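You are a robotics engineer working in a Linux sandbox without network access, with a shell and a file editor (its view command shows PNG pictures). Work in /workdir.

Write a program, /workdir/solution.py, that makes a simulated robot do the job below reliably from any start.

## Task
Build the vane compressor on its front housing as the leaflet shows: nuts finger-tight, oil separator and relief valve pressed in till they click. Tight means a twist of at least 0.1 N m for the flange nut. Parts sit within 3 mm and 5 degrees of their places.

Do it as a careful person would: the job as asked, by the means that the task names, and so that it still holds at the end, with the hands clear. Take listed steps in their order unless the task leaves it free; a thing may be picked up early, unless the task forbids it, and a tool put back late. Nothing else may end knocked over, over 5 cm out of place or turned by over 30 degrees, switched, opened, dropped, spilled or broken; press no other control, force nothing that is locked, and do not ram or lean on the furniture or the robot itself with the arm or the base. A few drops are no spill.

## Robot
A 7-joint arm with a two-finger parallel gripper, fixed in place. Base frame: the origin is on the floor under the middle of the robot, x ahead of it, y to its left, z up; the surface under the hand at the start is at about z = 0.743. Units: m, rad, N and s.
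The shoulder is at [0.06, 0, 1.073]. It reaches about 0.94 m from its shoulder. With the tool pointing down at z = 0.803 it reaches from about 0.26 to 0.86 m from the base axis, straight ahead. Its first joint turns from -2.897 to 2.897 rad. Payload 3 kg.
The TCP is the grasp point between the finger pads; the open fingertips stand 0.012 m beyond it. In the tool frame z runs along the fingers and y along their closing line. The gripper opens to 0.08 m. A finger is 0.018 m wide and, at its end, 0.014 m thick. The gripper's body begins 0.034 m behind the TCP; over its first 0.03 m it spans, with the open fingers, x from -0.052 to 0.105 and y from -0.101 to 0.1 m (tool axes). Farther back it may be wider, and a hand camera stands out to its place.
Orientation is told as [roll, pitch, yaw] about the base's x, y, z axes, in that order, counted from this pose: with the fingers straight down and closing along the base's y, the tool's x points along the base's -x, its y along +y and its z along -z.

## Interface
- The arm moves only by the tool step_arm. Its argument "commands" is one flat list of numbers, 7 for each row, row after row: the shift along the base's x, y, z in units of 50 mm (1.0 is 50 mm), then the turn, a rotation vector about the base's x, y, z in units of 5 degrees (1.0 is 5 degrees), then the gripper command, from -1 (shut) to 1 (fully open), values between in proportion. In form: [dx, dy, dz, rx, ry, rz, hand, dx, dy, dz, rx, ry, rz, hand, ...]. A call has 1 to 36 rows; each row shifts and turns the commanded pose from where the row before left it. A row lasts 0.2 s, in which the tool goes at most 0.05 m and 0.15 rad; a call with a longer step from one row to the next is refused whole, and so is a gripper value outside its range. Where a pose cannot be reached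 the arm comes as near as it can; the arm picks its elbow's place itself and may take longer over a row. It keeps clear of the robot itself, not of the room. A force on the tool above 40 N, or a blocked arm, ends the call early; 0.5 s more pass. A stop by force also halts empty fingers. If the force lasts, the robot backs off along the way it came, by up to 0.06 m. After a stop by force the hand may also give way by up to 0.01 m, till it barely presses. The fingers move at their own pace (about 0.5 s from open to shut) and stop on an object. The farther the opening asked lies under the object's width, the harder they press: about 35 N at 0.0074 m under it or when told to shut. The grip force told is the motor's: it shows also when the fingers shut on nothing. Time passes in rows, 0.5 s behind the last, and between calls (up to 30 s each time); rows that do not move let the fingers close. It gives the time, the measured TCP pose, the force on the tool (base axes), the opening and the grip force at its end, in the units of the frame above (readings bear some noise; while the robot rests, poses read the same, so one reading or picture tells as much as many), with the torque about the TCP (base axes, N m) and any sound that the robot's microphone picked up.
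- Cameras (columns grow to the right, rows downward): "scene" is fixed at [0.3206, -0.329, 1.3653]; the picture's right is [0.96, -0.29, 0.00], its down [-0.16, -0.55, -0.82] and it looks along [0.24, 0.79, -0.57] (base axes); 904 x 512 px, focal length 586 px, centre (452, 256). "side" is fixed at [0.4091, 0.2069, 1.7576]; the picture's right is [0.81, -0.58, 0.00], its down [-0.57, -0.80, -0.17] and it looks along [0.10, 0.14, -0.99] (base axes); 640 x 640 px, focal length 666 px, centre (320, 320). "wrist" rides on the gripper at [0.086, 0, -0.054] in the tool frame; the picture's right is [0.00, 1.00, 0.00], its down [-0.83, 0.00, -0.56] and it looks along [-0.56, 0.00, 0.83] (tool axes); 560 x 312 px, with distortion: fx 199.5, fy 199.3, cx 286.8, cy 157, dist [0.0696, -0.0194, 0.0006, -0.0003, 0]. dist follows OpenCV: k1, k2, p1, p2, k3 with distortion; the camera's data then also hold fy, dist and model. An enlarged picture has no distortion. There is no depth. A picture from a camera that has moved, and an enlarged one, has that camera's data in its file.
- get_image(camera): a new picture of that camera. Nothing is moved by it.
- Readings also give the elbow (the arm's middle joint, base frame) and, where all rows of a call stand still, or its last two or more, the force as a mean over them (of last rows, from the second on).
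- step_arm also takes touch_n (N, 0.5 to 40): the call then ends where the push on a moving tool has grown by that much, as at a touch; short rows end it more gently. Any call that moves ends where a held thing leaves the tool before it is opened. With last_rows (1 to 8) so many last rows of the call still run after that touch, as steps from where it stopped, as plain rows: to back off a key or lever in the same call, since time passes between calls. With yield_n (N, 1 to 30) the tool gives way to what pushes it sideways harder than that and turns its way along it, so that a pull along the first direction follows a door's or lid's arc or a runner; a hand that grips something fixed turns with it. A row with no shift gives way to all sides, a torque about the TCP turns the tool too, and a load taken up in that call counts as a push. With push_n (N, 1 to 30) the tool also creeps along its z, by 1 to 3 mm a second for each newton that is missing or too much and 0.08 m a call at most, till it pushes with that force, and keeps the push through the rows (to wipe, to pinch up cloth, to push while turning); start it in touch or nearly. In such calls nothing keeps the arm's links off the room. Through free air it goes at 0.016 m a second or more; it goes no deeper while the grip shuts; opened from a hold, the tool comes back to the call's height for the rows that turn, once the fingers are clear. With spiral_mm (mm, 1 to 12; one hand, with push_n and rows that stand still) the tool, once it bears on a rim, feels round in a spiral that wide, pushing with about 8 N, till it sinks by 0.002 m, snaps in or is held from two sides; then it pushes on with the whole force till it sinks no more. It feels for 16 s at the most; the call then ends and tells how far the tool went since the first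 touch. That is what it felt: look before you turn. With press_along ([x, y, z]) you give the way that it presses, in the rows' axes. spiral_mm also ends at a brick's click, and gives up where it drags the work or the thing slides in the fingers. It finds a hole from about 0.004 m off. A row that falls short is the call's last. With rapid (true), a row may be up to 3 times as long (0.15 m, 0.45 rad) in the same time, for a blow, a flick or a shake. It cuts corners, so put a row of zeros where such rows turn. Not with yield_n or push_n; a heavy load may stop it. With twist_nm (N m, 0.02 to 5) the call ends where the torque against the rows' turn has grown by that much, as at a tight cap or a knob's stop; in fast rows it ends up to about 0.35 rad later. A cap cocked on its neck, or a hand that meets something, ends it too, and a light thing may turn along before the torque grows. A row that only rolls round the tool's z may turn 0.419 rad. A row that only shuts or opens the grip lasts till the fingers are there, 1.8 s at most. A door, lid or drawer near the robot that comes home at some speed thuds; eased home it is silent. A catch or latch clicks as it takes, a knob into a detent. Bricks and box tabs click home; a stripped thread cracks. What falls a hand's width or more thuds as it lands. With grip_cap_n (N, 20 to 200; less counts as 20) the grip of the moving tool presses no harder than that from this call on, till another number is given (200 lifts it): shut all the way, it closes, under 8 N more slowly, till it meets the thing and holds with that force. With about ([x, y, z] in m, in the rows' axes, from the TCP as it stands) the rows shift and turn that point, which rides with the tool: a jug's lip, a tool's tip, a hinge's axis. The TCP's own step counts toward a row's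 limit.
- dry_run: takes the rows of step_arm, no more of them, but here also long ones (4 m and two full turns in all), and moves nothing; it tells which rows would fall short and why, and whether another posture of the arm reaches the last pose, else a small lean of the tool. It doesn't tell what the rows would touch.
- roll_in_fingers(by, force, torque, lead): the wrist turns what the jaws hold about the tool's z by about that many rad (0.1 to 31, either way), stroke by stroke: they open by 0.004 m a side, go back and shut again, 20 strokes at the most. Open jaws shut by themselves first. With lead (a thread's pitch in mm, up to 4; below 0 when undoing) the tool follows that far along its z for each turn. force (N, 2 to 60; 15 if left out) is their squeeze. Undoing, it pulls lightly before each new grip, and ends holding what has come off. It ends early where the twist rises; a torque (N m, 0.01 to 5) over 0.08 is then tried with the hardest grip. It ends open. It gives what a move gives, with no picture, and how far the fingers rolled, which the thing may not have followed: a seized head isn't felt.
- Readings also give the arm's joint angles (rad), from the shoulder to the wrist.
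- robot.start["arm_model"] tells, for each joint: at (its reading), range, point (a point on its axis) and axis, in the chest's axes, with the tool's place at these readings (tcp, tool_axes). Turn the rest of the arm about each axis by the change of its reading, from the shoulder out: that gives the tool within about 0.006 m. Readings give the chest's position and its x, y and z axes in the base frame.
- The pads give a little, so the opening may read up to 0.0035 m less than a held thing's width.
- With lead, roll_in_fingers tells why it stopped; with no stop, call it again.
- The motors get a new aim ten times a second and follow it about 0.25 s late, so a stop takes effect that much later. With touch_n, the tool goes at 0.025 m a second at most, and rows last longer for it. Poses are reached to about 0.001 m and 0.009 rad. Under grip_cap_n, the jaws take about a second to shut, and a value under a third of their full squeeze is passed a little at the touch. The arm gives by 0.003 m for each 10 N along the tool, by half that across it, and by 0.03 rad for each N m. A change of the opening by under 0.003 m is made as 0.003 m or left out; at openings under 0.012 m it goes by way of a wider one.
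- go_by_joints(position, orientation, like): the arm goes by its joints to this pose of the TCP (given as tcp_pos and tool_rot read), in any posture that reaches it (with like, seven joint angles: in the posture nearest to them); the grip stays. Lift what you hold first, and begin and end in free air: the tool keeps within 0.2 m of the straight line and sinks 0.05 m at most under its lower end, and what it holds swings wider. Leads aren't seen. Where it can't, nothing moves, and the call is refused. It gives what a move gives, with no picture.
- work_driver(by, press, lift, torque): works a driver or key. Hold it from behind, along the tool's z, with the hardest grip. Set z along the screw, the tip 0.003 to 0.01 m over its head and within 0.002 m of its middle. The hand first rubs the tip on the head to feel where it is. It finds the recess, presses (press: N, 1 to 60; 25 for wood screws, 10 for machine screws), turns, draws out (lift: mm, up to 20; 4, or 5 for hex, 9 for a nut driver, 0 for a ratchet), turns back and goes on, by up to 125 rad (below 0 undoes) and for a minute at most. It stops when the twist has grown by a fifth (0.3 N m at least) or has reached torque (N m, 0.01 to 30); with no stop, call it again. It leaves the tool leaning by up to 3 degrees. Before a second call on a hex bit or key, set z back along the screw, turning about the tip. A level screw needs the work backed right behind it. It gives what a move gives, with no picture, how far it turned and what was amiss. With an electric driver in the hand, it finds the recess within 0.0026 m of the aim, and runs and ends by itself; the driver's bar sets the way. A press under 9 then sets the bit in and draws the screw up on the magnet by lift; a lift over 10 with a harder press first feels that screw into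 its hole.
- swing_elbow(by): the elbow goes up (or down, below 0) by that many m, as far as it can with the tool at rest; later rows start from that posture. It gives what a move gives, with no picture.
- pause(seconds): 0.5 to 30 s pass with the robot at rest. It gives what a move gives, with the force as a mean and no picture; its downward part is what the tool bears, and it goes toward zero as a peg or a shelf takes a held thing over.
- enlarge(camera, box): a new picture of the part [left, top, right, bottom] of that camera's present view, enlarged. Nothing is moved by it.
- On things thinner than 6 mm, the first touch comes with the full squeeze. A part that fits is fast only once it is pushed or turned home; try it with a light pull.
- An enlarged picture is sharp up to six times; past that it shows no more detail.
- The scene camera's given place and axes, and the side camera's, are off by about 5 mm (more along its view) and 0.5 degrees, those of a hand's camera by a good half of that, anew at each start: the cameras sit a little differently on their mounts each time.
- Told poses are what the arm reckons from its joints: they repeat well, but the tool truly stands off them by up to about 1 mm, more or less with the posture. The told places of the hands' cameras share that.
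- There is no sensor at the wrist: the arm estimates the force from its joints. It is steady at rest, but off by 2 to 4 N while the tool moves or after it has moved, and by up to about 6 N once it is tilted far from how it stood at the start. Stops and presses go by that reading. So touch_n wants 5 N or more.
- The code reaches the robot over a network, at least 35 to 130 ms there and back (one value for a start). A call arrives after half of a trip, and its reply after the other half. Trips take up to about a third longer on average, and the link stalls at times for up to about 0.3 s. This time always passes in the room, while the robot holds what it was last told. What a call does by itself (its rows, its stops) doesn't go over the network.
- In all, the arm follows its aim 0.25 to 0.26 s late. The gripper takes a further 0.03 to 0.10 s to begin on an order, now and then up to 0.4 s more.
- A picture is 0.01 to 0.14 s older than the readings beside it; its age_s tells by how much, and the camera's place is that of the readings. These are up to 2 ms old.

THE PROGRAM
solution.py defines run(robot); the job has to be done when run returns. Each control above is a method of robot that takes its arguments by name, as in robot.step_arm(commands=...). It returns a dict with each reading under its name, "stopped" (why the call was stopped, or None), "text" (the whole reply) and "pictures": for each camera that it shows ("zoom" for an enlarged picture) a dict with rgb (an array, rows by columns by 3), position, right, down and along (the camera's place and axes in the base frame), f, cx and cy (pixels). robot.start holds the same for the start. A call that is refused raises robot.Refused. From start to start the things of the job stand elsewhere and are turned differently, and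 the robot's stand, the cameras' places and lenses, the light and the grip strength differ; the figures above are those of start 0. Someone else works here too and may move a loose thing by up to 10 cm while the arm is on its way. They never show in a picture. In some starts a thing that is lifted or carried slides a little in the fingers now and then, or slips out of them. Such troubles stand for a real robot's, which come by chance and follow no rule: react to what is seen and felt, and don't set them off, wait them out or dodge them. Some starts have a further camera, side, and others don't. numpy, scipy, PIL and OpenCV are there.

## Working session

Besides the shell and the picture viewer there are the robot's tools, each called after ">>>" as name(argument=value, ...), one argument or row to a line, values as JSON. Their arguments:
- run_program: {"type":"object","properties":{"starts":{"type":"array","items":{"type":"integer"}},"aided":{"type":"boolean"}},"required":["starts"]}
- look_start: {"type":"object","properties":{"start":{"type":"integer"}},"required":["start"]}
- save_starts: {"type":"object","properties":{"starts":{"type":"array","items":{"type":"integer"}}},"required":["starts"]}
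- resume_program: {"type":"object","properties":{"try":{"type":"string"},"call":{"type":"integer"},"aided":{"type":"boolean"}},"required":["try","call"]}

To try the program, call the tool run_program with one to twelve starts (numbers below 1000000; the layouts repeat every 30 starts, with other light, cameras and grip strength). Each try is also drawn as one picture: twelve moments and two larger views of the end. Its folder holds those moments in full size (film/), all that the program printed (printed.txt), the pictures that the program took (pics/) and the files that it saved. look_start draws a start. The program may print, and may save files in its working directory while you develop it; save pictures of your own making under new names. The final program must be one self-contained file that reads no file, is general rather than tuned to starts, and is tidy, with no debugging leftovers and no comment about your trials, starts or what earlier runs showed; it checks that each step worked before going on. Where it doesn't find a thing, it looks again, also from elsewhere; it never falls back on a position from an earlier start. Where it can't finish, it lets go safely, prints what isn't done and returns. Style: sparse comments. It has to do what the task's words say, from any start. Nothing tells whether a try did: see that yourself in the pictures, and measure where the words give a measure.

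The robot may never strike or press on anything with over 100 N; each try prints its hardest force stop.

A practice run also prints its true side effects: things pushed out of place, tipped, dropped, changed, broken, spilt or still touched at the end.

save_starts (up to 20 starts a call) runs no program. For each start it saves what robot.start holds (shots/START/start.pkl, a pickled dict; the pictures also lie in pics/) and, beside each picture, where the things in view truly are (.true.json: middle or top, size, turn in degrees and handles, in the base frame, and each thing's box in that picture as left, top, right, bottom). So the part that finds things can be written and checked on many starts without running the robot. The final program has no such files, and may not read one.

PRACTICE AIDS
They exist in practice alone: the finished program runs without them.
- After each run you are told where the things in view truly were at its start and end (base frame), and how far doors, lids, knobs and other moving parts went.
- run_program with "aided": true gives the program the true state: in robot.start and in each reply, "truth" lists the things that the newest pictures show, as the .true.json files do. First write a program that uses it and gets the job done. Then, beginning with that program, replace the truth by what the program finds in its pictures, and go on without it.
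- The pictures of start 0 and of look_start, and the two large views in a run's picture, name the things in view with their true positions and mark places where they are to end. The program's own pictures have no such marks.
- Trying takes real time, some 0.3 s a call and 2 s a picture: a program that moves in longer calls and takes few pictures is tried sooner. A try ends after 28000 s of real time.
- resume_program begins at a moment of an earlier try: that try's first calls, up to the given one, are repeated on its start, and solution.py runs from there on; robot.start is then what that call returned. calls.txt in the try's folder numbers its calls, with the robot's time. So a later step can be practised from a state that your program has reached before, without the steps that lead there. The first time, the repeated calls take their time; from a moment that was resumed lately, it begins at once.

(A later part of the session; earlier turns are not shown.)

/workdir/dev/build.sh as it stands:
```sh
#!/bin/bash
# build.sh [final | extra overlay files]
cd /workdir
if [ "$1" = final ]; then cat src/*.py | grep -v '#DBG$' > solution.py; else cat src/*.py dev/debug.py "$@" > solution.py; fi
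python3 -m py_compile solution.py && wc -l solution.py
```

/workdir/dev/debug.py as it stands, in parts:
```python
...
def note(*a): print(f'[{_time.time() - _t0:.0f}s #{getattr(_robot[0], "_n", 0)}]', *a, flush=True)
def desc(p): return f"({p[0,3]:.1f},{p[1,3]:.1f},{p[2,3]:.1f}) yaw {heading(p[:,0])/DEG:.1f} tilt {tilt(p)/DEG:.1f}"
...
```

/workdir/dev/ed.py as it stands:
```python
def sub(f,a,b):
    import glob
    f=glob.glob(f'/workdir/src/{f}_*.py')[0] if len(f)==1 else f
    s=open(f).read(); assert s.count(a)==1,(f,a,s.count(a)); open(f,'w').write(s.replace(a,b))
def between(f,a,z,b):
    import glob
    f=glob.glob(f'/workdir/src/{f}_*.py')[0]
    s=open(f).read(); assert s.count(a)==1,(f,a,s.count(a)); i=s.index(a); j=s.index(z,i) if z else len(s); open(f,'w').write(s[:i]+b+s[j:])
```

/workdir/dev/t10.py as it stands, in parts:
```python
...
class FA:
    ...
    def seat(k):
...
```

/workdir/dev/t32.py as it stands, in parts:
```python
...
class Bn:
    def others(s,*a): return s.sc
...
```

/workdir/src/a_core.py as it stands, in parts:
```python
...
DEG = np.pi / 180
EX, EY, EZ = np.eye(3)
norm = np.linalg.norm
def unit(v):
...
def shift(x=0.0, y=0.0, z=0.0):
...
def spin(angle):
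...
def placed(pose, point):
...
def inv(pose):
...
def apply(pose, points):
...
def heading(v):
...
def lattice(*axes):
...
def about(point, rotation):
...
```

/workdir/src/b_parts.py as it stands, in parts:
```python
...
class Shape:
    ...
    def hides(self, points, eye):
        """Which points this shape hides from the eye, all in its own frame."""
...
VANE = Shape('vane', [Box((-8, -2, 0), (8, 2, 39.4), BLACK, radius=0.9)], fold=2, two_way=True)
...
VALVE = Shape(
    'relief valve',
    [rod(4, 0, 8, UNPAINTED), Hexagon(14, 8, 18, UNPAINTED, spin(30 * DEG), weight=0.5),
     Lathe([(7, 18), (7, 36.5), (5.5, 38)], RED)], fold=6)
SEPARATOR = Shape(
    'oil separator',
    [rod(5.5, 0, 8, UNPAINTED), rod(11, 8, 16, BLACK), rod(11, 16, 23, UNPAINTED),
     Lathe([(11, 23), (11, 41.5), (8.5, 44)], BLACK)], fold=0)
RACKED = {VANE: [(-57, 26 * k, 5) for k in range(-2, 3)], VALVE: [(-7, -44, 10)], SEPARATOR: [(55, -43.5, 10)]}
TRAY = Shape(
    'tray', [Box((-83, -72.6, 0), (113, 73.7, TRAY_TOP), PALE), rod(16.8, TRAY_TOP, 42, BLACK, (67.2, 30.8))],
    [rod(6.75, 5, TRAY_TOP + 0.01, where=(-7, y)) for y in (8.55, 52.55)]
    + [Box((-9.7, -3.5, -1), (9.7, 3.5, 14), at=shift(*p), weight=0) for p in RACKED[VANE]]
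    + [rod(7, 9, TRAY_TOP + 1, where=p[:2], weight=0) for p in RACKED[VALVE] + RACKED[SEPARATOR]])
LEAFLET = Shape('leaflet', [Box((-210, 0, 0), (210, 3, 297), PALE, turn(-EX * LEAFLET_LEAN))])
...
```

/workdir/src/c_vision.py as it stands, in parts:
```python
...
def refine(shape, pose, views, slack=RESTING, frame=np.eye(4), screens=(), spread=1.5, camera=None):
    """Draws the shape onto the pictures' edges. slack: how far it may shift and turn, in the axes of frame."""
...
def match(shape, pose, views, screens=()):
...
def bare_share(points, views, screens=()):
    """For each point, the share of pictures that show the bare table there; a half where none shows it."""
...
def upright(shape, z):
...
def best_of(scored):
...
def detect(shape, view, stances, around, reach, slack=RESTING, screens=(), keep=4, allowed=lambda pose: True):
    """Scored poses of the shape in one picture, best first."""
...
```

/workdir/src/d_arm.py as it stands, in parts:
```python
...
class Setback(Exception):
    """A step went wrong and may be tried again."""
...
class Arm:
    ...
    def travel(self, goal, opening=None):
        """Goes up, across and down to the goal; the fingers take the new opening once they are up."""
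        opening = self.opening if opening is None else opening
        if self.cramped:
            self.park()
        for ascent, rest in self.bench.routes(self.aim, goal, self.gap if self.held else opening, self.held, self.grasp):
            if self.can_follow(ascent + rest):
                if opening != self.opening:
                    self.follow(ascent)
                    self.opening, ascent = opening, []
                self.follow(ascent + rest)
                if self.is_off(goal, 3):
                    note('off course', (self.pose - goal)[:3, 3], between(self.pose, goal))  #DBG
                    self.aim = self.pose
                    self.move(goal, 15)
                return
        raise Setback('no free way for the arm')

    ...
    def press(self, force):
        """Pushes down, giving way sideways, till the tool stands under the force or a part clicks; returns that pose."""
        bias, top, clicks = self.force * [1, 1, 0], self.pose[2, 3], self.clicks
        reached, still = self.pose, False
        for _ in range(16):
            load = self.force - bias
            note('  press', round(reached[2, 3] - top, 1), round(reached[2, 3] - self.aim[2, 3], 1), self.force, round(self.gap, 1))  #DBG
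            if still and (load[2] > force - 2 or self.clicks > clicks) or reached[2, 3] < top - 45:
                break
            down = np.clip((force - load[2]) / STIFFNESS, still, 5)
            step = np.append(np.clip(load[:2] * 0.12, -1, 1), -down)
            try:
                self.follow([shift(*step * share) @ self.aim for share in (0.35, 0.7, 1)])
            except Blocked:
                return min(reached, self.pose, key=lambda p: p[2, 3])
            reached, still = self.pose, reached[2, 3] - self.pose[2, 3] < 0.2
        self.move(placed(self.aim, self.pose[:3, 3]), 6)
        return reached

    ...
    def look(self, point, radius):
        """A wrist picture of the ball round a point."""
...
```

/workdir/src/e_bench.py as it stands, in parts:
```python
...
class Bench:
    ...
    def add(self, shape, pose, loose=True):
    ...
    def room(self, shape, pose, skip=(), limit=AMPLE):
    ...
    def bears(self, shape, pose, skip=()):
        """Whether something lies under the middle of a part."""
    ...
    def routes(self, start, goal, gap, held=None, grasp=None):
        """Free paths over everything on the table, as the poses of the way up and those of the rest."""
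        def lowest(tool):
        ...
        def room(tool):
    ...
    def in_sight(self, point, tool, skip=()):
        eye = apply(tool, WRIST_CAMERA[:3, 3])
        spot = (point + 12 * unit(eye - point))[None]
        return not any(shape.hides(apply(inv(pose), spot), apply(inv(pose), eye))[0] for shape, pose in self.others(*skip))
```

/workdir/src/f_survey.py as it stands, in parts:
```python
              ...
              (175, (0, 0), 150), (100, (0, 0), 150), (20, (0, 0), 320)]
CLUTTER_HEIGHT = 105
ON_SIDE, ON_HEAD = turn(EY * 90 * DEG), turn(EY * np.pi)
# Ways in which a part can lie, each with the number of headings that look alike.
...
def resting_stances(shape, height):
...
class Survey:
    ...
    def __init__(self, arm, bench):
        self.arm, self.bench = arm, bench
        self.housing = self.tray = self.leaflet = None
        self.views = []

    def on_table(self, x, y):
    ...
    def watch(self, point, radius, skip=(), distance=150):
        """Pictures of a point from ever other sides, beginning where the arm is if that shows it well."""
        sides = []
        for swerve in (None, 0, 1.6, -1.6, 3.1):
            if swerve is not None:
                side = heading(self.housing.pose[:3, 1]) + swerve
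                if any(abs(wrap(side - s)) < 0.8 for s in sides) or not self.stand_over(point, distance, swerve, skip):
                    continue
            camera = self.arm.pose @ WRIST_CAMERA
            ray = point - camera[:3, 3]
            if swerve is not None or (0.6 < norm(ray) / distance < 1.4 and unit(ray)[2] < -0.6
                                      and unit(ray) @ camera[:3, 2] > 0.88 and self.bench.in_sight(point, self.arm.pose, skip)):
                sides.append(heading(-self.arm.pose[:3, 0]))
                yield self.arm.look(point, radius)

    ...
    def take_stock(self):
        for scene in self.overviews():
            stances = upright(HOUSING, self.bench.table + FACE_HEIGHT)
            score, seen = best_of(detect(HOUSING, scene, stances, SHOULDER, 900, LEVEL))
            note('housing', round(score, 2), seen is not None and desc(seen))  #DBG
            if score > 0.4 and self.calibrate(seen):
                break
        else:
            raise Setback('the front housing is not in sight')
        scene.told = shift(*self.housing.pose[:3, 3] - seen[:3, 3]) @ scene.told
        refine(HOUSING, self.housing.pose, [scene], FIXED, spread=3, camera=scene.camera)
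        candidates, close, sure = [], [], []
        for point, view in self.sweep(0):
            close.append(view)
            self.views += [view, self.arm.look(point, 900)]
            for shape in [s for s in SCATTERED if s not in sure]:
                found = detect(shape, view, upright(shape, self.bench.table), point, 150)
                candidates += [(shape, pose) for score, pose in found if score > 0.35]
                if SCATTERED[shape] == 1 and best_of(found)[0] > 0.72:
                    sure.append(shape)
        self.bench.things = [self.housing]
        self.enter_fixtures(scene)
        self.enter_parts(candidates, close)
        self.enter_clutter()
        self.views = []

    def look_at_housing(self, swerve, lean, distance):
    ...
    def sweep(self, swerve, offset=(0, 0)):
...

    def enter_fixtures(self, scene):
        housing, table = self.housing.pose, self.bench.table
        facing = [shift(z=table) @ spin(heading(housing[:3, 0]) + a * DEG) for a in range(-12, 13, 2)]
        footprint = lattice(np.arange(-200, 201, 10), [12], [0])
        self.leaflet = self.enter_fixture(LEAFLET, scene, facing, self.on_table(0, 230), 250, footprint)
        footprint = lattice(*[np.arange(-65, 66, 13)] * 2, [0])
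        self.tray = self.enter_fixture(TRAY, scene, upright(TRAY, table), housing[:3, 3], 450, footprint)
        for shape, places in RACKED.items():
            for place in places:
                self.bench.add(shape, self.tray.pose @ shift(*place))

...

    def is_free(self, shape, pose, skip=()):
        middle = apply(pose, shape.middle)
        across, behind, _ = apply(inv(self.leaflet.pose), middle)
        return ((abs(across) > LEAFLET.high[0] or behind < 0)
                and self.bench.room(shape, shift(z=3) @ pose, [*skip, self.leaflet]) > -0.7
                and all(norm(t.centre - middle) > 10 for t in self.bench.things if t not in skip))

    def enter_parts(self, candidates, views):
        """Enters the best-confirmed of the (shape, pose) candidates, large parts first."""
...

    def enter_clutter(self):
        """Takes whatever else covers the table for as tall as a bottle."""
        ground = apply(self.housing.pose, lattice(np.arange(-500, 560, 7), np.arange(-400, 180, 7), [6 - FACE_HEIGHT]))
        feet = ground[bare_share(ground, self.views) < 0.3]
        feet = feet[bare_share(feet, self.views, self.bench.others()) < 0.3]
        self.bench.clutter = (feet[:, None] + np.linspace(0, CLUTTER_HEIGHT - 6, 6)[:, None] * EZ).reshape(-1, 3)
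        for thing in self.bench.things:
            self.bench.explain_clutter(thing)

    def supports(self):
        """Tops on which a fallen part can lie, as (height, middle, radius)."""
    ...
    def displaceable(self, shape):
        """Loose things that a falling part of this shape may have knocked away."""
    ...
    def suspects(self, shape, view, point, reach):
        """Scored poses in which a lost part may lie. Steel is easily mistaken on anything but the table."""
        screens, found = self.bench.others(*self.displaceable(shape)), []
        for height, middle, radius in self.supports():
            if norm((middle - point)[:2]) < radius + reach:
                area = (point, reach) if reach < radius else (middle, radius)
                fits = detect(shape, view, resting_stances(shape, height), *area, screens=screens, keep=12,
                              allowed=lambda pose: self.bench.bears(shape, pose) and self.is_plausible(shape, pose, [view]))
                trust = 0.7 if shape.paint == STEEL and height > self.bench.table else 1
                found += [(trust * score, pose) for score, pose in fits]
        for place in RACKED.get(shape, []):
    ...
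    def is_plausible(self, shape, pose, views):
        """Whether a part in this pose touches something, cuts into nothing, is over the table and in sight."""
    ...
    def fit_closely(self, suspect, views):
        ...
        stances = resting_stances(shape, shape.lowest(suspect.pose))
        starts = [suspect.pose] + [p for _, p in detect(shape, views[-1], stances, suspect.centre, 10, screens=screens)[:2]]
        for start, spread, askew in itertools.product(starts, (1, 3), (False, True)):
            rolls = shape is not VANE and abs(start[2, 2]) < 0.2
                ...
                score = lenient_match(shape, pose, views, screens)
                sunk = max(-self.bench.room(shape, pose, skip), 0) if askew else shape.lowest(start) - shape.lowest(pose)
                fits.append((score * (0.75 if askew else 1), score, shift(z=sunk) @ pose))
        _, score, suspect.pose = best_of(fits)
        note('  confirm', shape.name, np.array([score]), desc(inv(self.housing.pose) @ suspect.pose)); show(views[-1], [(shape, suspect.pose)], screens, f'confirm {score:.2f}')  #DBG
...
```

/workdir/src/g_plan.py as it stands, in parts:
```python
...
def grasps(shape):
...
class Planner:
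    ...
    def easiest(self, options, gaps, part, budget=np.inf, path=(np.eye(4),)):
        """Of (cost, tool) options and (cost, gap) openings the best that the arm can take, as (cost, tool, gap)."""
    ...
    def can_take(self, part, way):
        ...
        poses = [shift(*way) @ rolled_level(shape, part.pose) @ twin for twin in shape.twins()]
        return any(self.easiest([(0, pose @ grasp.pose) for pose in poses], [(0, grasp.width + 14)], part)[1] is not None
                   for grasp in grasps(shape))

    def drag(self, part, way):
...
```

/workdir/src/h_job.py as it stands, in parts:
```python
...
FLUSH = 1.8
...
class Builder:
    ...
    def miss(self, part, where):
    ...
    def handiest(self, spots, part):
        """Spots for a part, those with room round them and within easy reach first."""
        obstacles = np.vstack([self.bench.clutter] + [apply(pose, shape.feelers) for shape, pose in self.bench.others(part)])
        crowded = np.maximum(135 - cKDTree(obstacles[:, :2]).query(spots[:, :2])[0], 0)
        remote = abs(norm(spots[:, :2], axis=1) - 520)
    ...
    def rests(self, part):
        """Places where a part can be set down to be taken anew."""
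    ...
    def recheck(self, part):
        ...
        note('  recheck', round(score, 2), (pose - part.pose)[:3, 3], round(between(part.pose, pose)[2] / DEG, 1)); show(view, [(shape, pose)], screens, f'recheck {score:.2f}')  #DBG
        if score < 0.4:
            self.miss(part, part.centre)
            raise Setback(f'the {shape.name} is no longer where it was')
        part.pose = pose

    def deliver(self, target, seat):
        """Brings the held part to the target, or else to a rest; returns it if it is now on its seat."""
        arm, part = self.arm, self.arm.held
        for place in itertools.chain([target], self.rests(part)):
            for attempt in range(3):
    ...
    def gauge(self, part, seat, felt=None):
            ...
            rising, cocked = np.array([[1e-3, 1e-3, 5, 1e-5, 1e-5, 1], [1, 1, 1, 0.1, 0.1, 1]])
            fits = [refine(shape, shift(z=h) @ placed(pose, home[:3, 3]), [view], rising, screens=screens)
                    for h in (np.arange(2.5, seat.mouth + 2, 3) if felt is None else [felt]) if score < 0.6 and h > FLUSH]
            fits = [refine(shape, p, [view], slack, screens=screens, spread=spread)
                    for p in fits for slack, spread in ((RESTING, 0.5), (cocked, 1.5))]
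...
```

```bash
cd /workdir/dev && cp -r ../src /tmp/src_before_tray && PYTHONPATH=. python3 - <<'E'
from ed import *
sub('d', """        for ascent, rest in self.bench.routes(self.aim, goal, self.gap if self.held else opening, self.held, self.grasp):
""", """        gap = self.gap if self.held else opening
        for ascent, rest in self.bench.routes(self.aim, goal, gap, self.held, self.grasp):
""")
sub('d', '"""Pushes down, giving way sideways, till the tool stands under the force or a part clicks; returns that pose."""',
         '"""Pushes down, giving way sideways, till the tool rests under the force or after a click; returns its pose."""')
sub('e', """        return not any(shape.hides(apply(inv(pose), spot), apply(inv(pose), eye))[0] for shape, pose in self.others(*skip))
""", """        return not any(shape.hides(apply(inv(pose), spot), apply(inv(pose), eye))[0]
                       for shape, pose in self.others(*skip))
""")
sub('f', """            if swerve is not None or (0.6 < norm(ray) / distance < 1.4 and unit(ray)[2] < -0.6
                                      and unit(ray) @ camera[:3, 2] > 0.88 and self.bench.in_sight(point, self.arm.pose, skip)):
""", """            aimed = 0.6 < norm(ray) / distance < 1.4 and unit(ray)[2] < -0.6 and unit(ray) @ camera[:3, 2] > 0.88
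            if swerve is not None or aimed and self.bench.in_sight(point, self.arm.pose, skip):
""")
sub('f', """        screens, found = self.bench.others(*self.displaceable(shape)), []
        for height, middle, radius in self.supports():
            if norm((middle - point)[:2]) < radius + reach:
                area = (point, reach) if reach < radius else (middle, radius)
                fits = detect(shape, view, resting_stances(shape, height), *area, screens=screens, keep=12,
                              allowed=lambda pose: self.bench.bears(shape, pose) and self.is_plausible(shape, pose, [view]))
""", """        def can_lie(pose):
            return self.bench.bears(shape, pose) and self.is_plausible(shape, pose, [view])

        screens, found = self.bench.others(*self.displaceable(shape)), []
        for height, middle, radius in self.supports():
            if norm((middle - point)[:2]) < radius + reach:
                area = (point, reach) if reach < radius else (middle, radius)
                stances = resting_stances(shape, height)
                fits = detect(shape, view, stances, *area, screens=screens, keep=12, allowed=can_lie)
""")
sub('f', """        starts = [suspect.pose] + [p for _, p in detect(shape, views[-1], stances, suspect.centre, 10, screens=screens)[:2]]
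""", """        nearby = detect(shape, views[-1], stances, suspect.centre, 10, screens=screens)
        starts = [suspect.pose] + [pose for _, pose in nearby[:2]]
""")
sub('f', """                sunk = max(-self.bench.room(shape, pose, skip), 0) if askew else shape.lowest(start) - shape.lowest(pose)
                fits.append((score * (0.75 if askew else 1), score, shift(z=sunk) @ pose))
""", """                if askew:
                    fits.append((0.75 * score, score, shift(z=max(-self.bench.room(shape, pose, skip), 0)) @ pose))
                else:
                    fits.append((score, score, shift(z=shape.lowest(start) - shape.lowest(pose)) @ pose))
""")
sub('g', """        return any(self.easiest([(0, pose @ grasp.pose) for pose in poses], [(0, grasp.width + 14)], part)[1] is not None
                   for grasp in grasps(shape))
""", """        return any(self.easiest([(0, p @ grasp.pose) for p in poses], [(0, grasp.width + 14)], part)[1] is not None
                   for grasp in grasps(shape))
""")
sub('h', """        obstacles = np.vstack([self.bench.clutter] + [apply(pose, shape.feelers) for shape, pose in self.bench.others(part)])
""", """        things = [apply(pose, shape.feelers) for shape, pose in self.bench.others(part)]
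        obstacles = np.vstack([self.bench.clutter] + things)
""")
sub('h', """            fits = [refine(shape, shift(z=h) @ placed(pose, home[:3, 3]), [view], rising, screens=screens)
                    for h in (np.arange(2.5, seat.mouth + 2, 3) if felt is None else [felt]) if score < 0.6 and h > FLUSH]
""", """            heights = np.arange(2.5, seat.mouth + 2, 3) if felt is None else [felt]
            fits = [refine(shape, shift(z=h) @ placed(pose, home[:3, 3]), [view], rising, screens=screens)
                    for h in heights if score < 0.6 and h > FLUSH]
""")
sub('h', """        arm, part = self.arm, self.arm.held
        for place in itertools.chain([target], self.rests(part)):""", """        part = self.arm.held
        for place in itertools.chain([target], self.rests(part)):""")

# tray that has been moved
sub('f', """        self.housing = self.tray = self.leaflet = None
        self.views = []
""", """        self.housing = self.tray = self.leaflet = None
""")
sub('f', """        candidates, close, sure = [], [], []
        for point, view in self.sweep(0):
            close.append(view)
            self.views += [view, self.arm.look(point, 900)]
""", """        candidates, close, wide, sure = [], [], [], []
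        for point, view in self.sweep(0):
            close.append(view)
            wide.append(self.arm.look(point, 900))
""")
sub('f', """        self.enter_fixtures(scene)
        self.enter_parts(candidates, close)
        self.enter_clutter()
        self.views = []
""", """        self.enter_fixtures([scene] + wide, close + wide)
        self.enter_parts(candidates, close)
        self.enter_clutter(close + wide)
""")
between('f', "    def enter_fixtures(self, scene):", "    def is_free(self", '''    def enter_fixtures(self, overviews, views):
        housing, table = self.housing.pose, self.bench.table
        facing = [shift(z=table) @ spin(heading(housing[:3, 0]) + a * DEG) for a in range(-12, 13, 2)]
        pose = self.find_fixture(LEAFLET, facing, self.on_table(0, 230), 250, overviews, views)
        self.leaflet = self.bench.add(LEAFLET, pose, False)
        pose = self.find_fixture(TRAY, upright(TRAY, table), housing[:3, 3], 450, overviews, views)
        self.tray = self.bench.add(TRAY, pose, False)
        for shape, places in RACKED.items():
            for place in places:
                self.bench.add(shape, self.tray.pose @ shift(*place))

    def find_fixture(self, shape, stances, around, reach, overviews, views):
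        """Searches one overview after the other, till all views together confirm a pose."""
        screens, scored = self.bench.others(self.tray), []
        for overview in overviews:
            for _, pose in detect(shape, overview, stances, around, reach, keep=6)[:3]:
                for spread in (10, 3):
                    pose = refine(shape, pose, views, screens=screens, spread=spread)
                covered = 1 - bare_share(apply(pose, FOOTPRINTS[shape]), views).mean()
                scored.append((match(shape, pose, views, screens) * covered ** 2, pose))
            score, pose = best_of(scored)
            note(shape.name, [round(float(s), 2) for s, _ in scored], pose is not None and desc(inv(self.housing.pose) @ pose))  #DBG
            if score > 0.35:
                return pose
        raise Setback(f'the {shape.name} is not in sight')

    def follow_tray(self):
        """Finds the tray anew; True if it has been moved, and with it what it holds."""
        tray = self.tray
        views = list(itertools.islice(self.watch(tray.centre, 240, self.bench.things, 320), 2))
        with suppress(Setback):
            pose = self.find_fixture(TRAY, upright(TRAY, self.bench.table), tray.centre, 140, views, views)
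            note('ODD tray', round(match(TRAY, pose, views), 2), round(match(TRAY, tray.pose, views), 2), desc(inv(tray.pose) @ pose))  #DBG
            if match(TRAY, pose, views) > match(TRAY, tray.pose, views) + 0.15:
                back = inv(tray.pose)
                for thing in self.bench.things:
                    centre = apply(back, thing.centre)
                    if ((TRAY.low < centre) & (centre < TRAY.high))[:2].all():
                        thing.pose = pose @ back @ thing.pose
                return True
        return False

''')
sub('f', """    def enter_clutter(self):""", """    def enter_clutter(self, views):""")
sub('f', """        feet = ground[bare_share(ground, self.views) < 0.3]
        feet = feet[bare_share(feet, self.views, self.bench.others()) < 0.3]
""", """        feet = ground[bare_share(ground, views) < 0.3]
        feet = feet[bare_share(feet, views, self.bench.others()) < 0.3]
""")
sub('f', """CLUTTER_HEIGHT = 105
""", """FOOTPRINTS = {LEAFLET: lattice(np.arange(-200, 201, 10), [12], [0]), TRAY: lattice(*[np.arange(-65, 66, 13)] * 2, [0])}
CLUTTER_HEIGHT = 105
""")
sub('h', """        if score < 0.4:
            self.miss(part, part.centre)
            raise Setback(f'the {shape.name} is no longer where it was')
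""", """        if score < 0.4:
            if shape not in RACKED or not self.survey.follow_tray():
                self.miss(part, part.centre)
            raise Setback(f'the {shape.name} is no longer where it was')
""")
E
grep -n "self.views" ../src/*.py; cat resume.py; grep -n "checkpoint 3\|checkpoint 16" ../runs/034_start44/printed.txt | cut -c1-80
```

```text
import sys, glob, base64, zlib
run, done = sys.argv[1], int(sys.argv[2]); last = int(sys.argv[3]) if len(sys.argv) > 3 else 99
d = glob.glob(f'/workdir/runs/{run}*')[0]
blob = base64.b64encode(zlib.compress(open(f'{d}/ck{done:02d}.pkl', 'rb').read())).decode()
print([l for l in open(d + '/printed.txt') if l.strip().endswith(f'checkpoint {done}')])
open('/tmp/ov.py', 'w').write(f"""
import base64 as _b64, zlib as _z
_ck = _pickle.loads(_z.decompress(_b64.b64decode('{blob}')))
STEPS = STEPS[:{last}]
_build = Builder.build
def _resume(b):
    shapes = {{s.name: s for s in globals().values() if isinstance(s, Shape)}}
    for n, p, loose, sb in _ck['things']:
        t = Thing(shapes[n], np.array(p), loose); t.setbacks = sb; b.bench.things.append(t)
        if t.shape is HOUSING: b.survey.housing = t
        if t.shape is TRAY: b.survey.tray = t
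        if t.shape is LEAFLET: b.survey.leaflet = t
    b.bench.table, b.bench.clutter = _ck['table'], np.array(_ck['clutter'], float).reshape(-1, 3)
    c = b.arm.camera = Camera.__new__(Camera); c.mount, c.gain = np.array(_ck['mount']), np.array(_ck['gain'])
    b.arm.aim, b.arm.opening, b.done = np.array(_ck['aim']), _ck['opening'], _ck['done']
    note('resumed', (b.arm.pose - b.arm.aim)[:3, 3])
    b.survey.take_stock = lambda: None
    _build(b)
Builder.build = _resume
""")
92:[247s #138] checkpoint 3 [-0.34, 0.421, 0.206, 1.991, -0.119, 0.738, 0.288]
441:[1324s #608] checkpoint 16 [-0.276, 0.314, 0.08, 2.073, -0.035, 0.752, -0.19
```

```bash
cd /workdir && python3 dev/resume.py 034_start44 3 5 && python3 - <<'E'
s=open('/tmp/ov.py').read()
s=s.replace("    b.survey.take_stock = lambda: None\n","""    b.survey.take_stock = lambda: None
    H = b.survey.housing.pose
    wrong = shift(*H[:3, :3] @ [-25, -80, 0]) @ about(b.survey.tray.centre, EZ * 0.25)
    for t in b.bench.things:
        if t.shape in (TRAY, VANE, VALVE, SEPARATOR): t.pose = wrong @ t.pose
""")
open('/tmp/ov.py','w').write(s)
E
dev/build.sh /tmp/ov.py
```

```text
[]
2228 solution.py
```

>>> resume_program(
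  try="034_start44",
  call=137,
)

```text
start 44: the program ran to its end; ended at 336 s after 64 calls; force stops 0; side effects: none; picture: runs/035_start44/film.png
truly, at the start (base frame, m): needle bearing middle [0.7, 0.077, 0.755], turned 42.0 degrees; needle bearing middle [0.508, 0.065, 0.755], turned -70.0 degrees; oval cylinder middle [0.416, -0.13, 0.767], turned -116.0 degrees; slotted rotor middle [0.54, -0.355, 0.799], turned 134.0 degrees; vane middle [0.634, -0.225, 0.772], turned 1.0 degrees; vane middle [0.635, -0.251, 0.772], turned 1.0 degrees; vane middle [0.635, -0.277, 0.772], turned 1.0 degrees; vane middle [0.636, -0.303, 0.772], turned 1.0 degrees; vane middle [0.637, -0.329, 0.772], turned 1.0 degrees; valve sleeve middle [0.73, -0.38, 0.767], turned -97.0 degrees; valve sleeve middle [0.6, 0.019, 0.767], turned -136.0 degrees; end plate middle [0.696, 0.189, 0.76], turned -62.0 degrees; flange nut middle [0.673, 0.028, 0.756], turned -107.0 degrees; flange nut middle [0.552, -0.059, 0.756], turned 178.0 degrees; flange nut middle [0.518, -0.035, 0.756], turned -81.0 degrees; flange nut middle [0.515, -0.178, 0.756], turned -75.0 degrees
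truly, at the end (base frame, m): needle bearing middle [0.664, -0.085, 0.801], turned 37.0 degrees; needle bearing middle [0.508, 0.065, 0.755], turned -70.0 degrees; oval cylinder middle [0.664, -0.085, 0.829], turned -92.0 degrees; slotted rotor middle [0.664, -0.085, 0.823], turned -17.0 degrees; vane middle [0.634, -0.225, 0.772], turned 1.0 degrees; vane middle [0.635, -0.251, 0.772], turned 1.0 degrees; vane middle [0.682, -0.082, 0.829], turned -16.0 degrees; vane middle [0.672, -0.101, 0.829], turned -88.0 degrees; vane middle [0.637, -0.328, 0.772], turned 1.0 degrees; valve sleeve middle [0.73, -0.38, 0.767], turned -97.0 degrees; valve sleeve middle [0.6, 0.019, 0.767], turned -136.0 degrees; end plate middle [0.696, 0.189, 0.76], turned -62.0 degrees; flange nut middle [0.673, 0.028, 0.756], turned -107.0 degrees; flange nut middle [0.552, -0.059, 0.756], turned 178.0 degrees; flange nut middle [0.518, -0.035, 0.756], turned -81.0 degrees; flange nut middle [0.515, -0.178, 0.756], turned -75.0 degrees
```

```bash
cd /workdir && grep -v '^$' runs/035_start44/printed.txt | head -24 | cut -c1-200; dev/build.sh final; awk 'length > 120 {print FILENAME": "FNR": "length}' solution.py; grep -n "#" solution.py; grep -n "print(" solution.py
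```

```text
[167s #1] resumed [ 0.42 -0.23 -0.41]
[167s #1] checkpoint 3 [-0.34, 0.421, 0.206, 1.991, -0.117, 0.738, 0.288]
[167s #1] ===== vane 3 221.7
[169s #1] plan 1.2 Seat True part (235.2,-83.7,-57.0) yaw 107.3 tilt 0.0 grasp (2.3,0.0,30.5) yaw 0.0 tilt 0.0 12 lean 0 strain 0
[172s #4]   recheck 0.01 [ 0.14 -0.46 -0.  ] -3.3
        < v001_recheck
[182s #9] tray [0.77, 0.58, 0.33] (189.6,34.6,-62.0) yaw 93.0 tilt 0.0
[182s #9] ODD tray 0.84 0.08 (69.4,-43.7,-0.0) yaw -14.3 tilt 0.0
the vane is no longer where it was
[183s #9] plan 1.22 Seat True part (218.6,-21.0,-57.0) yaw 93.0 tilt 0.0 grasp (2.3,0.0,30.5) yaw 0.0 tilt 0.0 12 lean 0 strain 0
[189s #11]   recheck 0.69 [-0.01  0.26 -0.  ] 1.3
        < v002_recheck
[192s #15]   settled 1 [-0.14 -0.58 -0.9 ] [ 0.01 -0.2  -0.36]
[193s #16]   gripped 3.9 37.9 [ 1.8 -0.4 -1.2]
[204s #19]   drift slotted rotor [0.76 0.89 0.85] [-0.23 -0.23  0.  ] 0.0 yaw 52
        < v003_hover
[210s #22]   settled 2 [-0.44  0.17  0.39] [ 0.52 -0.15 -0.44]
[216s #23]   led in 15.8 of 15.0 False [ 1.6 -0.9 -0.5] [-0.44  0.07]
[222s #27]   pressed to 1.6
[226s #31]   drift slotted rotor [0.71 0.85 0.95] [ 0.08 -0.14 -0.  ] 1.0 yaw -1
[226s #31]   gauge [0.6  0.98 0.33] (-0.7,-0.2,0.0) yaw -0.4 tilt 0.0
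[226s #31]      raised []
        < v004_gauge
[226s #31]   gauged 0.6 0.0
2121 solution.py
93:# ---------------------------------------------------------------- shapes
360:# ---------------------------------------------------------------- vision
455:        # Steel looks grey only where it mirrors the ceiling.
696:# ---------------------------------------------------------------- arm
952:# ---------------------------------------------------------------- bench
1081:# ---------------------------------------------------------------- survey
1085:# Sides from which the housing is measured: swerve, lean and distance.
1091:# Ways in which a part can lie, each with the number of headings that look alike.
1219:        # Each sighting is off by the same shift in the camera's own axes.
1430:# ---------------------------------------------------------------- grasps
1544:            # A vane on its edge is let go at a slant, so that it tips over flat.
1659:# ---------------------------------------------------------------- job
1661:# Each step: part, host, place in the host's frame, mouth, depths and guide (see Seat).
1706:                # Each nut slackens the earlier ones a little, so all get a second turn.
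1789:            # One behind the housing goes first, before the compressor grows in front of it.
2047:        # A black vane in its black slot is easier to feel than to see.
1725:                print(trouble)
1734:                print(trouble)
2117:        print(f'Stopped: {trouble}')
2121:    print('Not fitted: ' + ', '.join(left) if left else 'The compressor is built.')
```

>>> run_program(
  starts=[15,16,17,18],
)

```text
start 15: the program ran to its end; ended at 1248 s after 744 calls; force stops 0; side effects: none; picture: runs/036_start15/film.png
truly, at the start (base frame, m): needle bearing middle [0.7, 0.133, 0.743], turned 175.0 degrees; needle bearing middle [0.781, 0.259, 0.743], turned -171.0 degrees; oval cylinder middle [0.654, 0.256, 0.755], turned 36.0 degrees; slotted rotor middle [0.798, -0.001, 0.787], turned -20.0 degrees; vane middle [0.555, -0.135, 0.76], turned -10.0 degrees; vane middle [0.551, -0.16, 0.76], turned -10.0 degrees; vane middle [0.546, -0.186, 0.76], turned -10.0 degrees; vane middle [0.541, -0.211, 0.76], turned -10.0 degrees; vane middle [0.536, -0.237, 0.76], turned -10.0 degrees; valve sleeve middle [0.769, -0.27, 0.755], turned 97.0 degrees; valve sleeve middle [0.488, -0.109, 0.755], turned -51.0 degrees; end plate middle [0.786, 0.116, 0.748], turned -101.0 degrees; flange nut middle [0.522, 0.052, 0.744], turned -132.0 degrees; flange nut middle [0.581, 0.005, 0.744], turned -85.0 degrees; flange nut middle [0.54, -0.031, 0.744], turned -111.0 degrees; flange nut middle [0.528, -0.082, 0.744], turned -112.0 degrees
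truly, at the end (base frame, m): needle bearing middle [0.686, -0.025, 0.79], turned 144.0 degrees; needle bearing middle [0.686, -0.025, 0.856], turned 180.0 degrees; oval cylinder middle [0.686, -0.025, 0.817], turned -100.0 degrees; slotted rotor middle [0.686, -0.025, 0.811], turned -27.0 degrees; vane middle [0.704, -0.025, 0.817], turned -27.0 degrees; vane middle [0.691, -0.042, 0.817], turned -99.0 degrees; vane middle [0.671, -0.035, 0.817], turned -170.0 degrees; vane middle [0.672, -0.014, 0.817], turned 117.0 degrees; vane middle [0.692, -0.008, 0.817], turned 45.0 degrees; valve sleeve middle [0.648, -0.018, 0.817], turned 94.0 degrees; valve sleeve middle [0.725, -0.032, 0.817], turned 99.0 degrees; end plate middle [0.686, -0.025, 0.85], turned -100.0 degrees; flange nut middle [0.715, -0.054, 0.86], turned 180.0 degrees; flange nut middle [0.665, 0.01, 0.86], turned -58.0 degrees; flange nut middle [0.723, -0.008, 0.86], turned -121.0 degrees; flange nut middle [0.654, -0.052, 0.86], turned -59.0 degrees
the relief valve is not on its seat
The compressor is built.

start 16: the program ran to its end; ended at 1437 s after 812 calls; force stops 0; side effects: none; picture: runs/036_start16/film.png
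truly, at the start (base frame, m): needle bearing middle [0.933, -0.178, 0.747], turned 126.0 degrees; needle bearing middle [0.806, -0.1, 0.747], turned 34.0 degrees; oval cylinder middle [0.592, -0.046, 0.759], turned 110.0 degrees; slotted rotor middle [0.407, -0.206, 0.791], turned 57.0 degrees; vane middle [0.375, -0.396, 0.764], turned -45.0 degrees; vane middle [0.357, -0.414, 0.764], turned -45.0 degrees; vane middle [0.338, -0.433, 0.764], turned -45.0 degrees; vane middle [0.32, -0.451, 0.764], turned -45.0 degrees; vane middle [0.302, -0.469, 0.764], turned -45.0 degrees; valve sleeve middle [0.556, -0.458, 0.759], turned 76.0 degrees; valve sleeve middle [0.585, -0.509, 0.759], turned 96.0 degrees; end plate middle [0.707, -0.237, 0.752], turned -92.0 degrees; flange nut middle [0.534, -0.201, 0.748], turned -121.0 degrees; flange nut middle [0.519, -0.238, 0.748], turned -130.0 degrees; flange nut middle [0.467, -0.22, 0.748], turned -142.0 degrees; flange nut middle [0.449, -0.378, 0.748], turned -10.0 degrees
truly, at the end (base frame, m): needle bearing middle [0.566, -0.327, 0.859], turned 68.0 degrees; needle bearing middle [0.566, -0.327, 0.793], turned 30.0 degrees; oval cylinder middle [0.566, -0.327, 0.821], turned -126.0 degrees; slotted rotor middle [0.566, -0.327, 0.815], turned 18.0 degrees; vane middle [0.582, -0.335, 0.821], turned -54.0 degrees; vane middle [0.564, -0.345, 0.821], turned -125.0 degrees; vane middle [0.548, -0.33, 0.821], turned 163.0 degrees; vane middle [0.558, -0.311, 0.821], turned 91.0 degrees; vane middle [0.579, -0.314, 0.821], turned 20.0 degrees; valve sleeve middle [0.598, -0.35, 0.821], turned -171.0 degrees; valve sleeve middle [0.534, -0.304, 0.821], turned 178.0 degrees; end plate middle [0.566, -0.327, 0.854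], turned -126.0 degrees; flange nut middle [0.58, -0.365, 0.864], turned -75.0 degrees; flange nut middle [0.526, -0.337, 0.864], turned -135.0 degrees; flange nut middle [0.607, -0.327, 0.864], turned -134.0 degrees; flange nut middle [0.563, -0.286, 0.864], turned -15.0 degrees
the needle bearing lay where the fingers cannot take it
The compressor is built.

start 17: the program ran to its end; ended at 1203 s after 684 calls; force stops 0; side effects: none; picture: runs/036_start17/film.png
truly, at the start (base frame, m): needle bearing middle [0.81, 0.259, 0.744], turned -78.0 degrees; needle bearing middle [0.805, 0.353, 0.744], turned -1.0 degrees; oval cylinder middle [0.494, 0.123, 0.757], turned -174.0 degrees; slotted rotor middle [0.764, 0.001, 0.789], turned 45.0 degrees; vane middle [0.554, -0.083, 0.761], turned -4.0 degrees; vane middle [0.553, -0.109, 0.761], turned -4.0 degrees; vane middle [0.551, -0.135, 0.761], turned -4.0 degrees; vane middle [0.549, -0.161, 0.761], turned -4.0 degrees; vane middle [0.547, -0.187, 0.761], turned -4.0 degrees; valve sleeve middle [0.49, -0.007, 0.756], turned -9.0 degrees; valve sleeve middle [0.842, 0.043, 0.756], turned -53.0 degrees; end plate middle [0.561, 0.29, 0.75], turned -100.0 degrees; flange nut middle [0.658, 0.205, 0.746], turned 123.0 degrees; flange nut middle [0.562, 0.038, 0.746], turned -109.0 degrees; flange nut middle [0.673, -0.019, 0.746], turned -64.0 degrees; flange nut middle [0.603, 0.119, 0.746], turned -99.0 degrees
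truly, at the end (base frame, m): needle bearing middle [0.713, 0.083, 0.857], turned 98.0 degrees; needle bearing middle [0.713, 0.083, 0.791], turned 154.0 degrees; oval cylinder middle [0.713, 0.083, 0.819], turned -91.0 degrees; slotted rotor middle [0.713, 0.083, 0.813], turned 54.0 degrees; vane middle [0.731, 0.086, 0.818], turned -19.0 degrees; vane middle [0.721, 0.067, 0.818], turned -91.0 degrees; vane middle [0.7, 0.071, 0.818], turned -162.0 degrees; vane middle [0.697, 0.092, 0.818], turned 126.0 degrees; vane middle [0.716, 0.101, 0.818], turned 54.0 degrees; valve sleeve middle [0.753, 0.082, 0.818], turned 129.0 degrees; valve sleeve middle [0.673, 0.083, 0.818], turned -114.0 degrees; end plate middle [0.712, 0.083, 0.852], turned -91.0 degrees; flange nut middle [0.687, 0.115, 0.862], turned -160.0 degrees; flange nut middle [0.686, 0.053, 0.862], turned -100.0 degrees; flange nut middle [0.746, 0.059, 0.862], turned -100.0 degrees; flange nut middle [0.747, 0.106, 0.862], turned -99.0 degrees
The compressor is built.

start 18: the program ran to its end; ended at 1205 s after 682 calls; force stops 0; side effects: none; picture: runs/036_start18/film.png
truly, at the start (base frame, m): needle bearing middle [0.748, 0.133, 0.742], turned -104.0 degrees; needle bearing middle [0.667, 0.414, 0.742], turned -28.0 degrees; oval cylinder middle [0.511, 0.267, 0.755], turned 131.0 degrees; slotted rotor middle [0.441, 0.1, 0.787], turned 2.0 degrees; vane middle [0.519, -0.169, 0.759], turned 44.0 degrees; vane middle [0.538, -0.188, 0.759], turned 44.0 degrees; vane middle [0.556, -0.206, 0.759], turned 44.0 degrees; vane middle [0.574, -0.225, 0.759], turned 44.0 degrees; vane middle [0.592, -0.244, 0.759], turned 44.0 degrees; valve sleeve middle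 [0.461, 0.029, 0.754], turned 70.0 degrees; valve sleeve middle [0.54, 0.17, 0.754], turned -149.0 degrees; end plate middle [0.659, 0.278, 0.748], turned 3.0 degrees; flange nut middle [0.596, 0.175, 0.744], turned -67.0 degrees; flange nut middle [0.496, 0.154, 0.744], turned -52.0 degrees; flange nut middle [0.517, 0.022, 0.744], turned -69.0 degrees; flange nut middle [0.528, -0.021, 0.744], turned -98.0 degrees
truly, at the end (base frame, m): needle bearing middle [0.634, 0.076, 0.789], turned -79.0 degrees; needle bearing middle [0.633, 0.076, 0.855], turned 22.0 degrees; oval cylinder middle [0.634, 0.076, 0.817], turned -83.0 degrees; slotted rotor middle [0.634, 0.076, 0.811], turned -7.0 degrees; vane middle [0.616, 0.081, 0.816], turned 139.0 degrees; vane middle [0.633, 0.094, 0.816], turned 65.0 degrees; vane middle [0.623, 0.061, 0.816], turned -149.0 degrees; vane middle [0.645, 0.062, 0.816], turned -78.0 degrees; vane middle [0.651, 0.082, 0.816], turned -6.0 degrees; valve sleeve middle [0.594, 0.072, 0.816], turned 56.0 degrees; valve sleeve middle [0.673, 0.081, 0.816], turned 152.0 degrees; end plate middle [0.633, 0.076, 0.85], turned -83.0 degrees; flange nut middle [0.664, 0.104, 0.86], turned 15.0 degrees; flange nut middle [0.669, 0.057, 0.86], turned -44.0 degrees; flange nut middle [0.611, 0.042, 0.86], turned -44.0 degrees; flange nut middle [0.603, 0.104, 0.86], turned -104.0 degrees
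the needle bearing slipped out of the fingers
The compressor is built.
```

```bash
cd /workdir; cp solution.py /tmp/final_036.py; ls runs/036_start15/pics | tail -44 | grep png | tr '\n' ' '; cd dev; PYTHONPATH=.:$PYTHONPATH python3 mont.py /tmp/m.png 4 400 $(ls ../runs/036_start15/pics/*.png | tail -20); fs=""; for s in 15 16 17 18; do fs="$fs $(ls ../runs/036_start$s/pics/*.png | tail -5 | sed -n '1p;5p')"; done; PYTHONPATH=.:$PYTHONPATH python3 mont.py /tmp/m2.png 2 560 $fs
```

```text
680_zoom.png 682_zoom.png 686_zoom.png 687_zoom.png 689_zoom.png 691_zoom.png 693_zoom.png 695_zoom.png 698_zoom.png 706_zoom.png 717_zoom.png 719_zoom.png 721_zoom.png 726_zoom.png 734_zoom.png 755_zoom.png 765_zoom.png 767_zoom.png 775_zoom.png 777_zoom.png 788_zoom.png 797_zoom.png 
```

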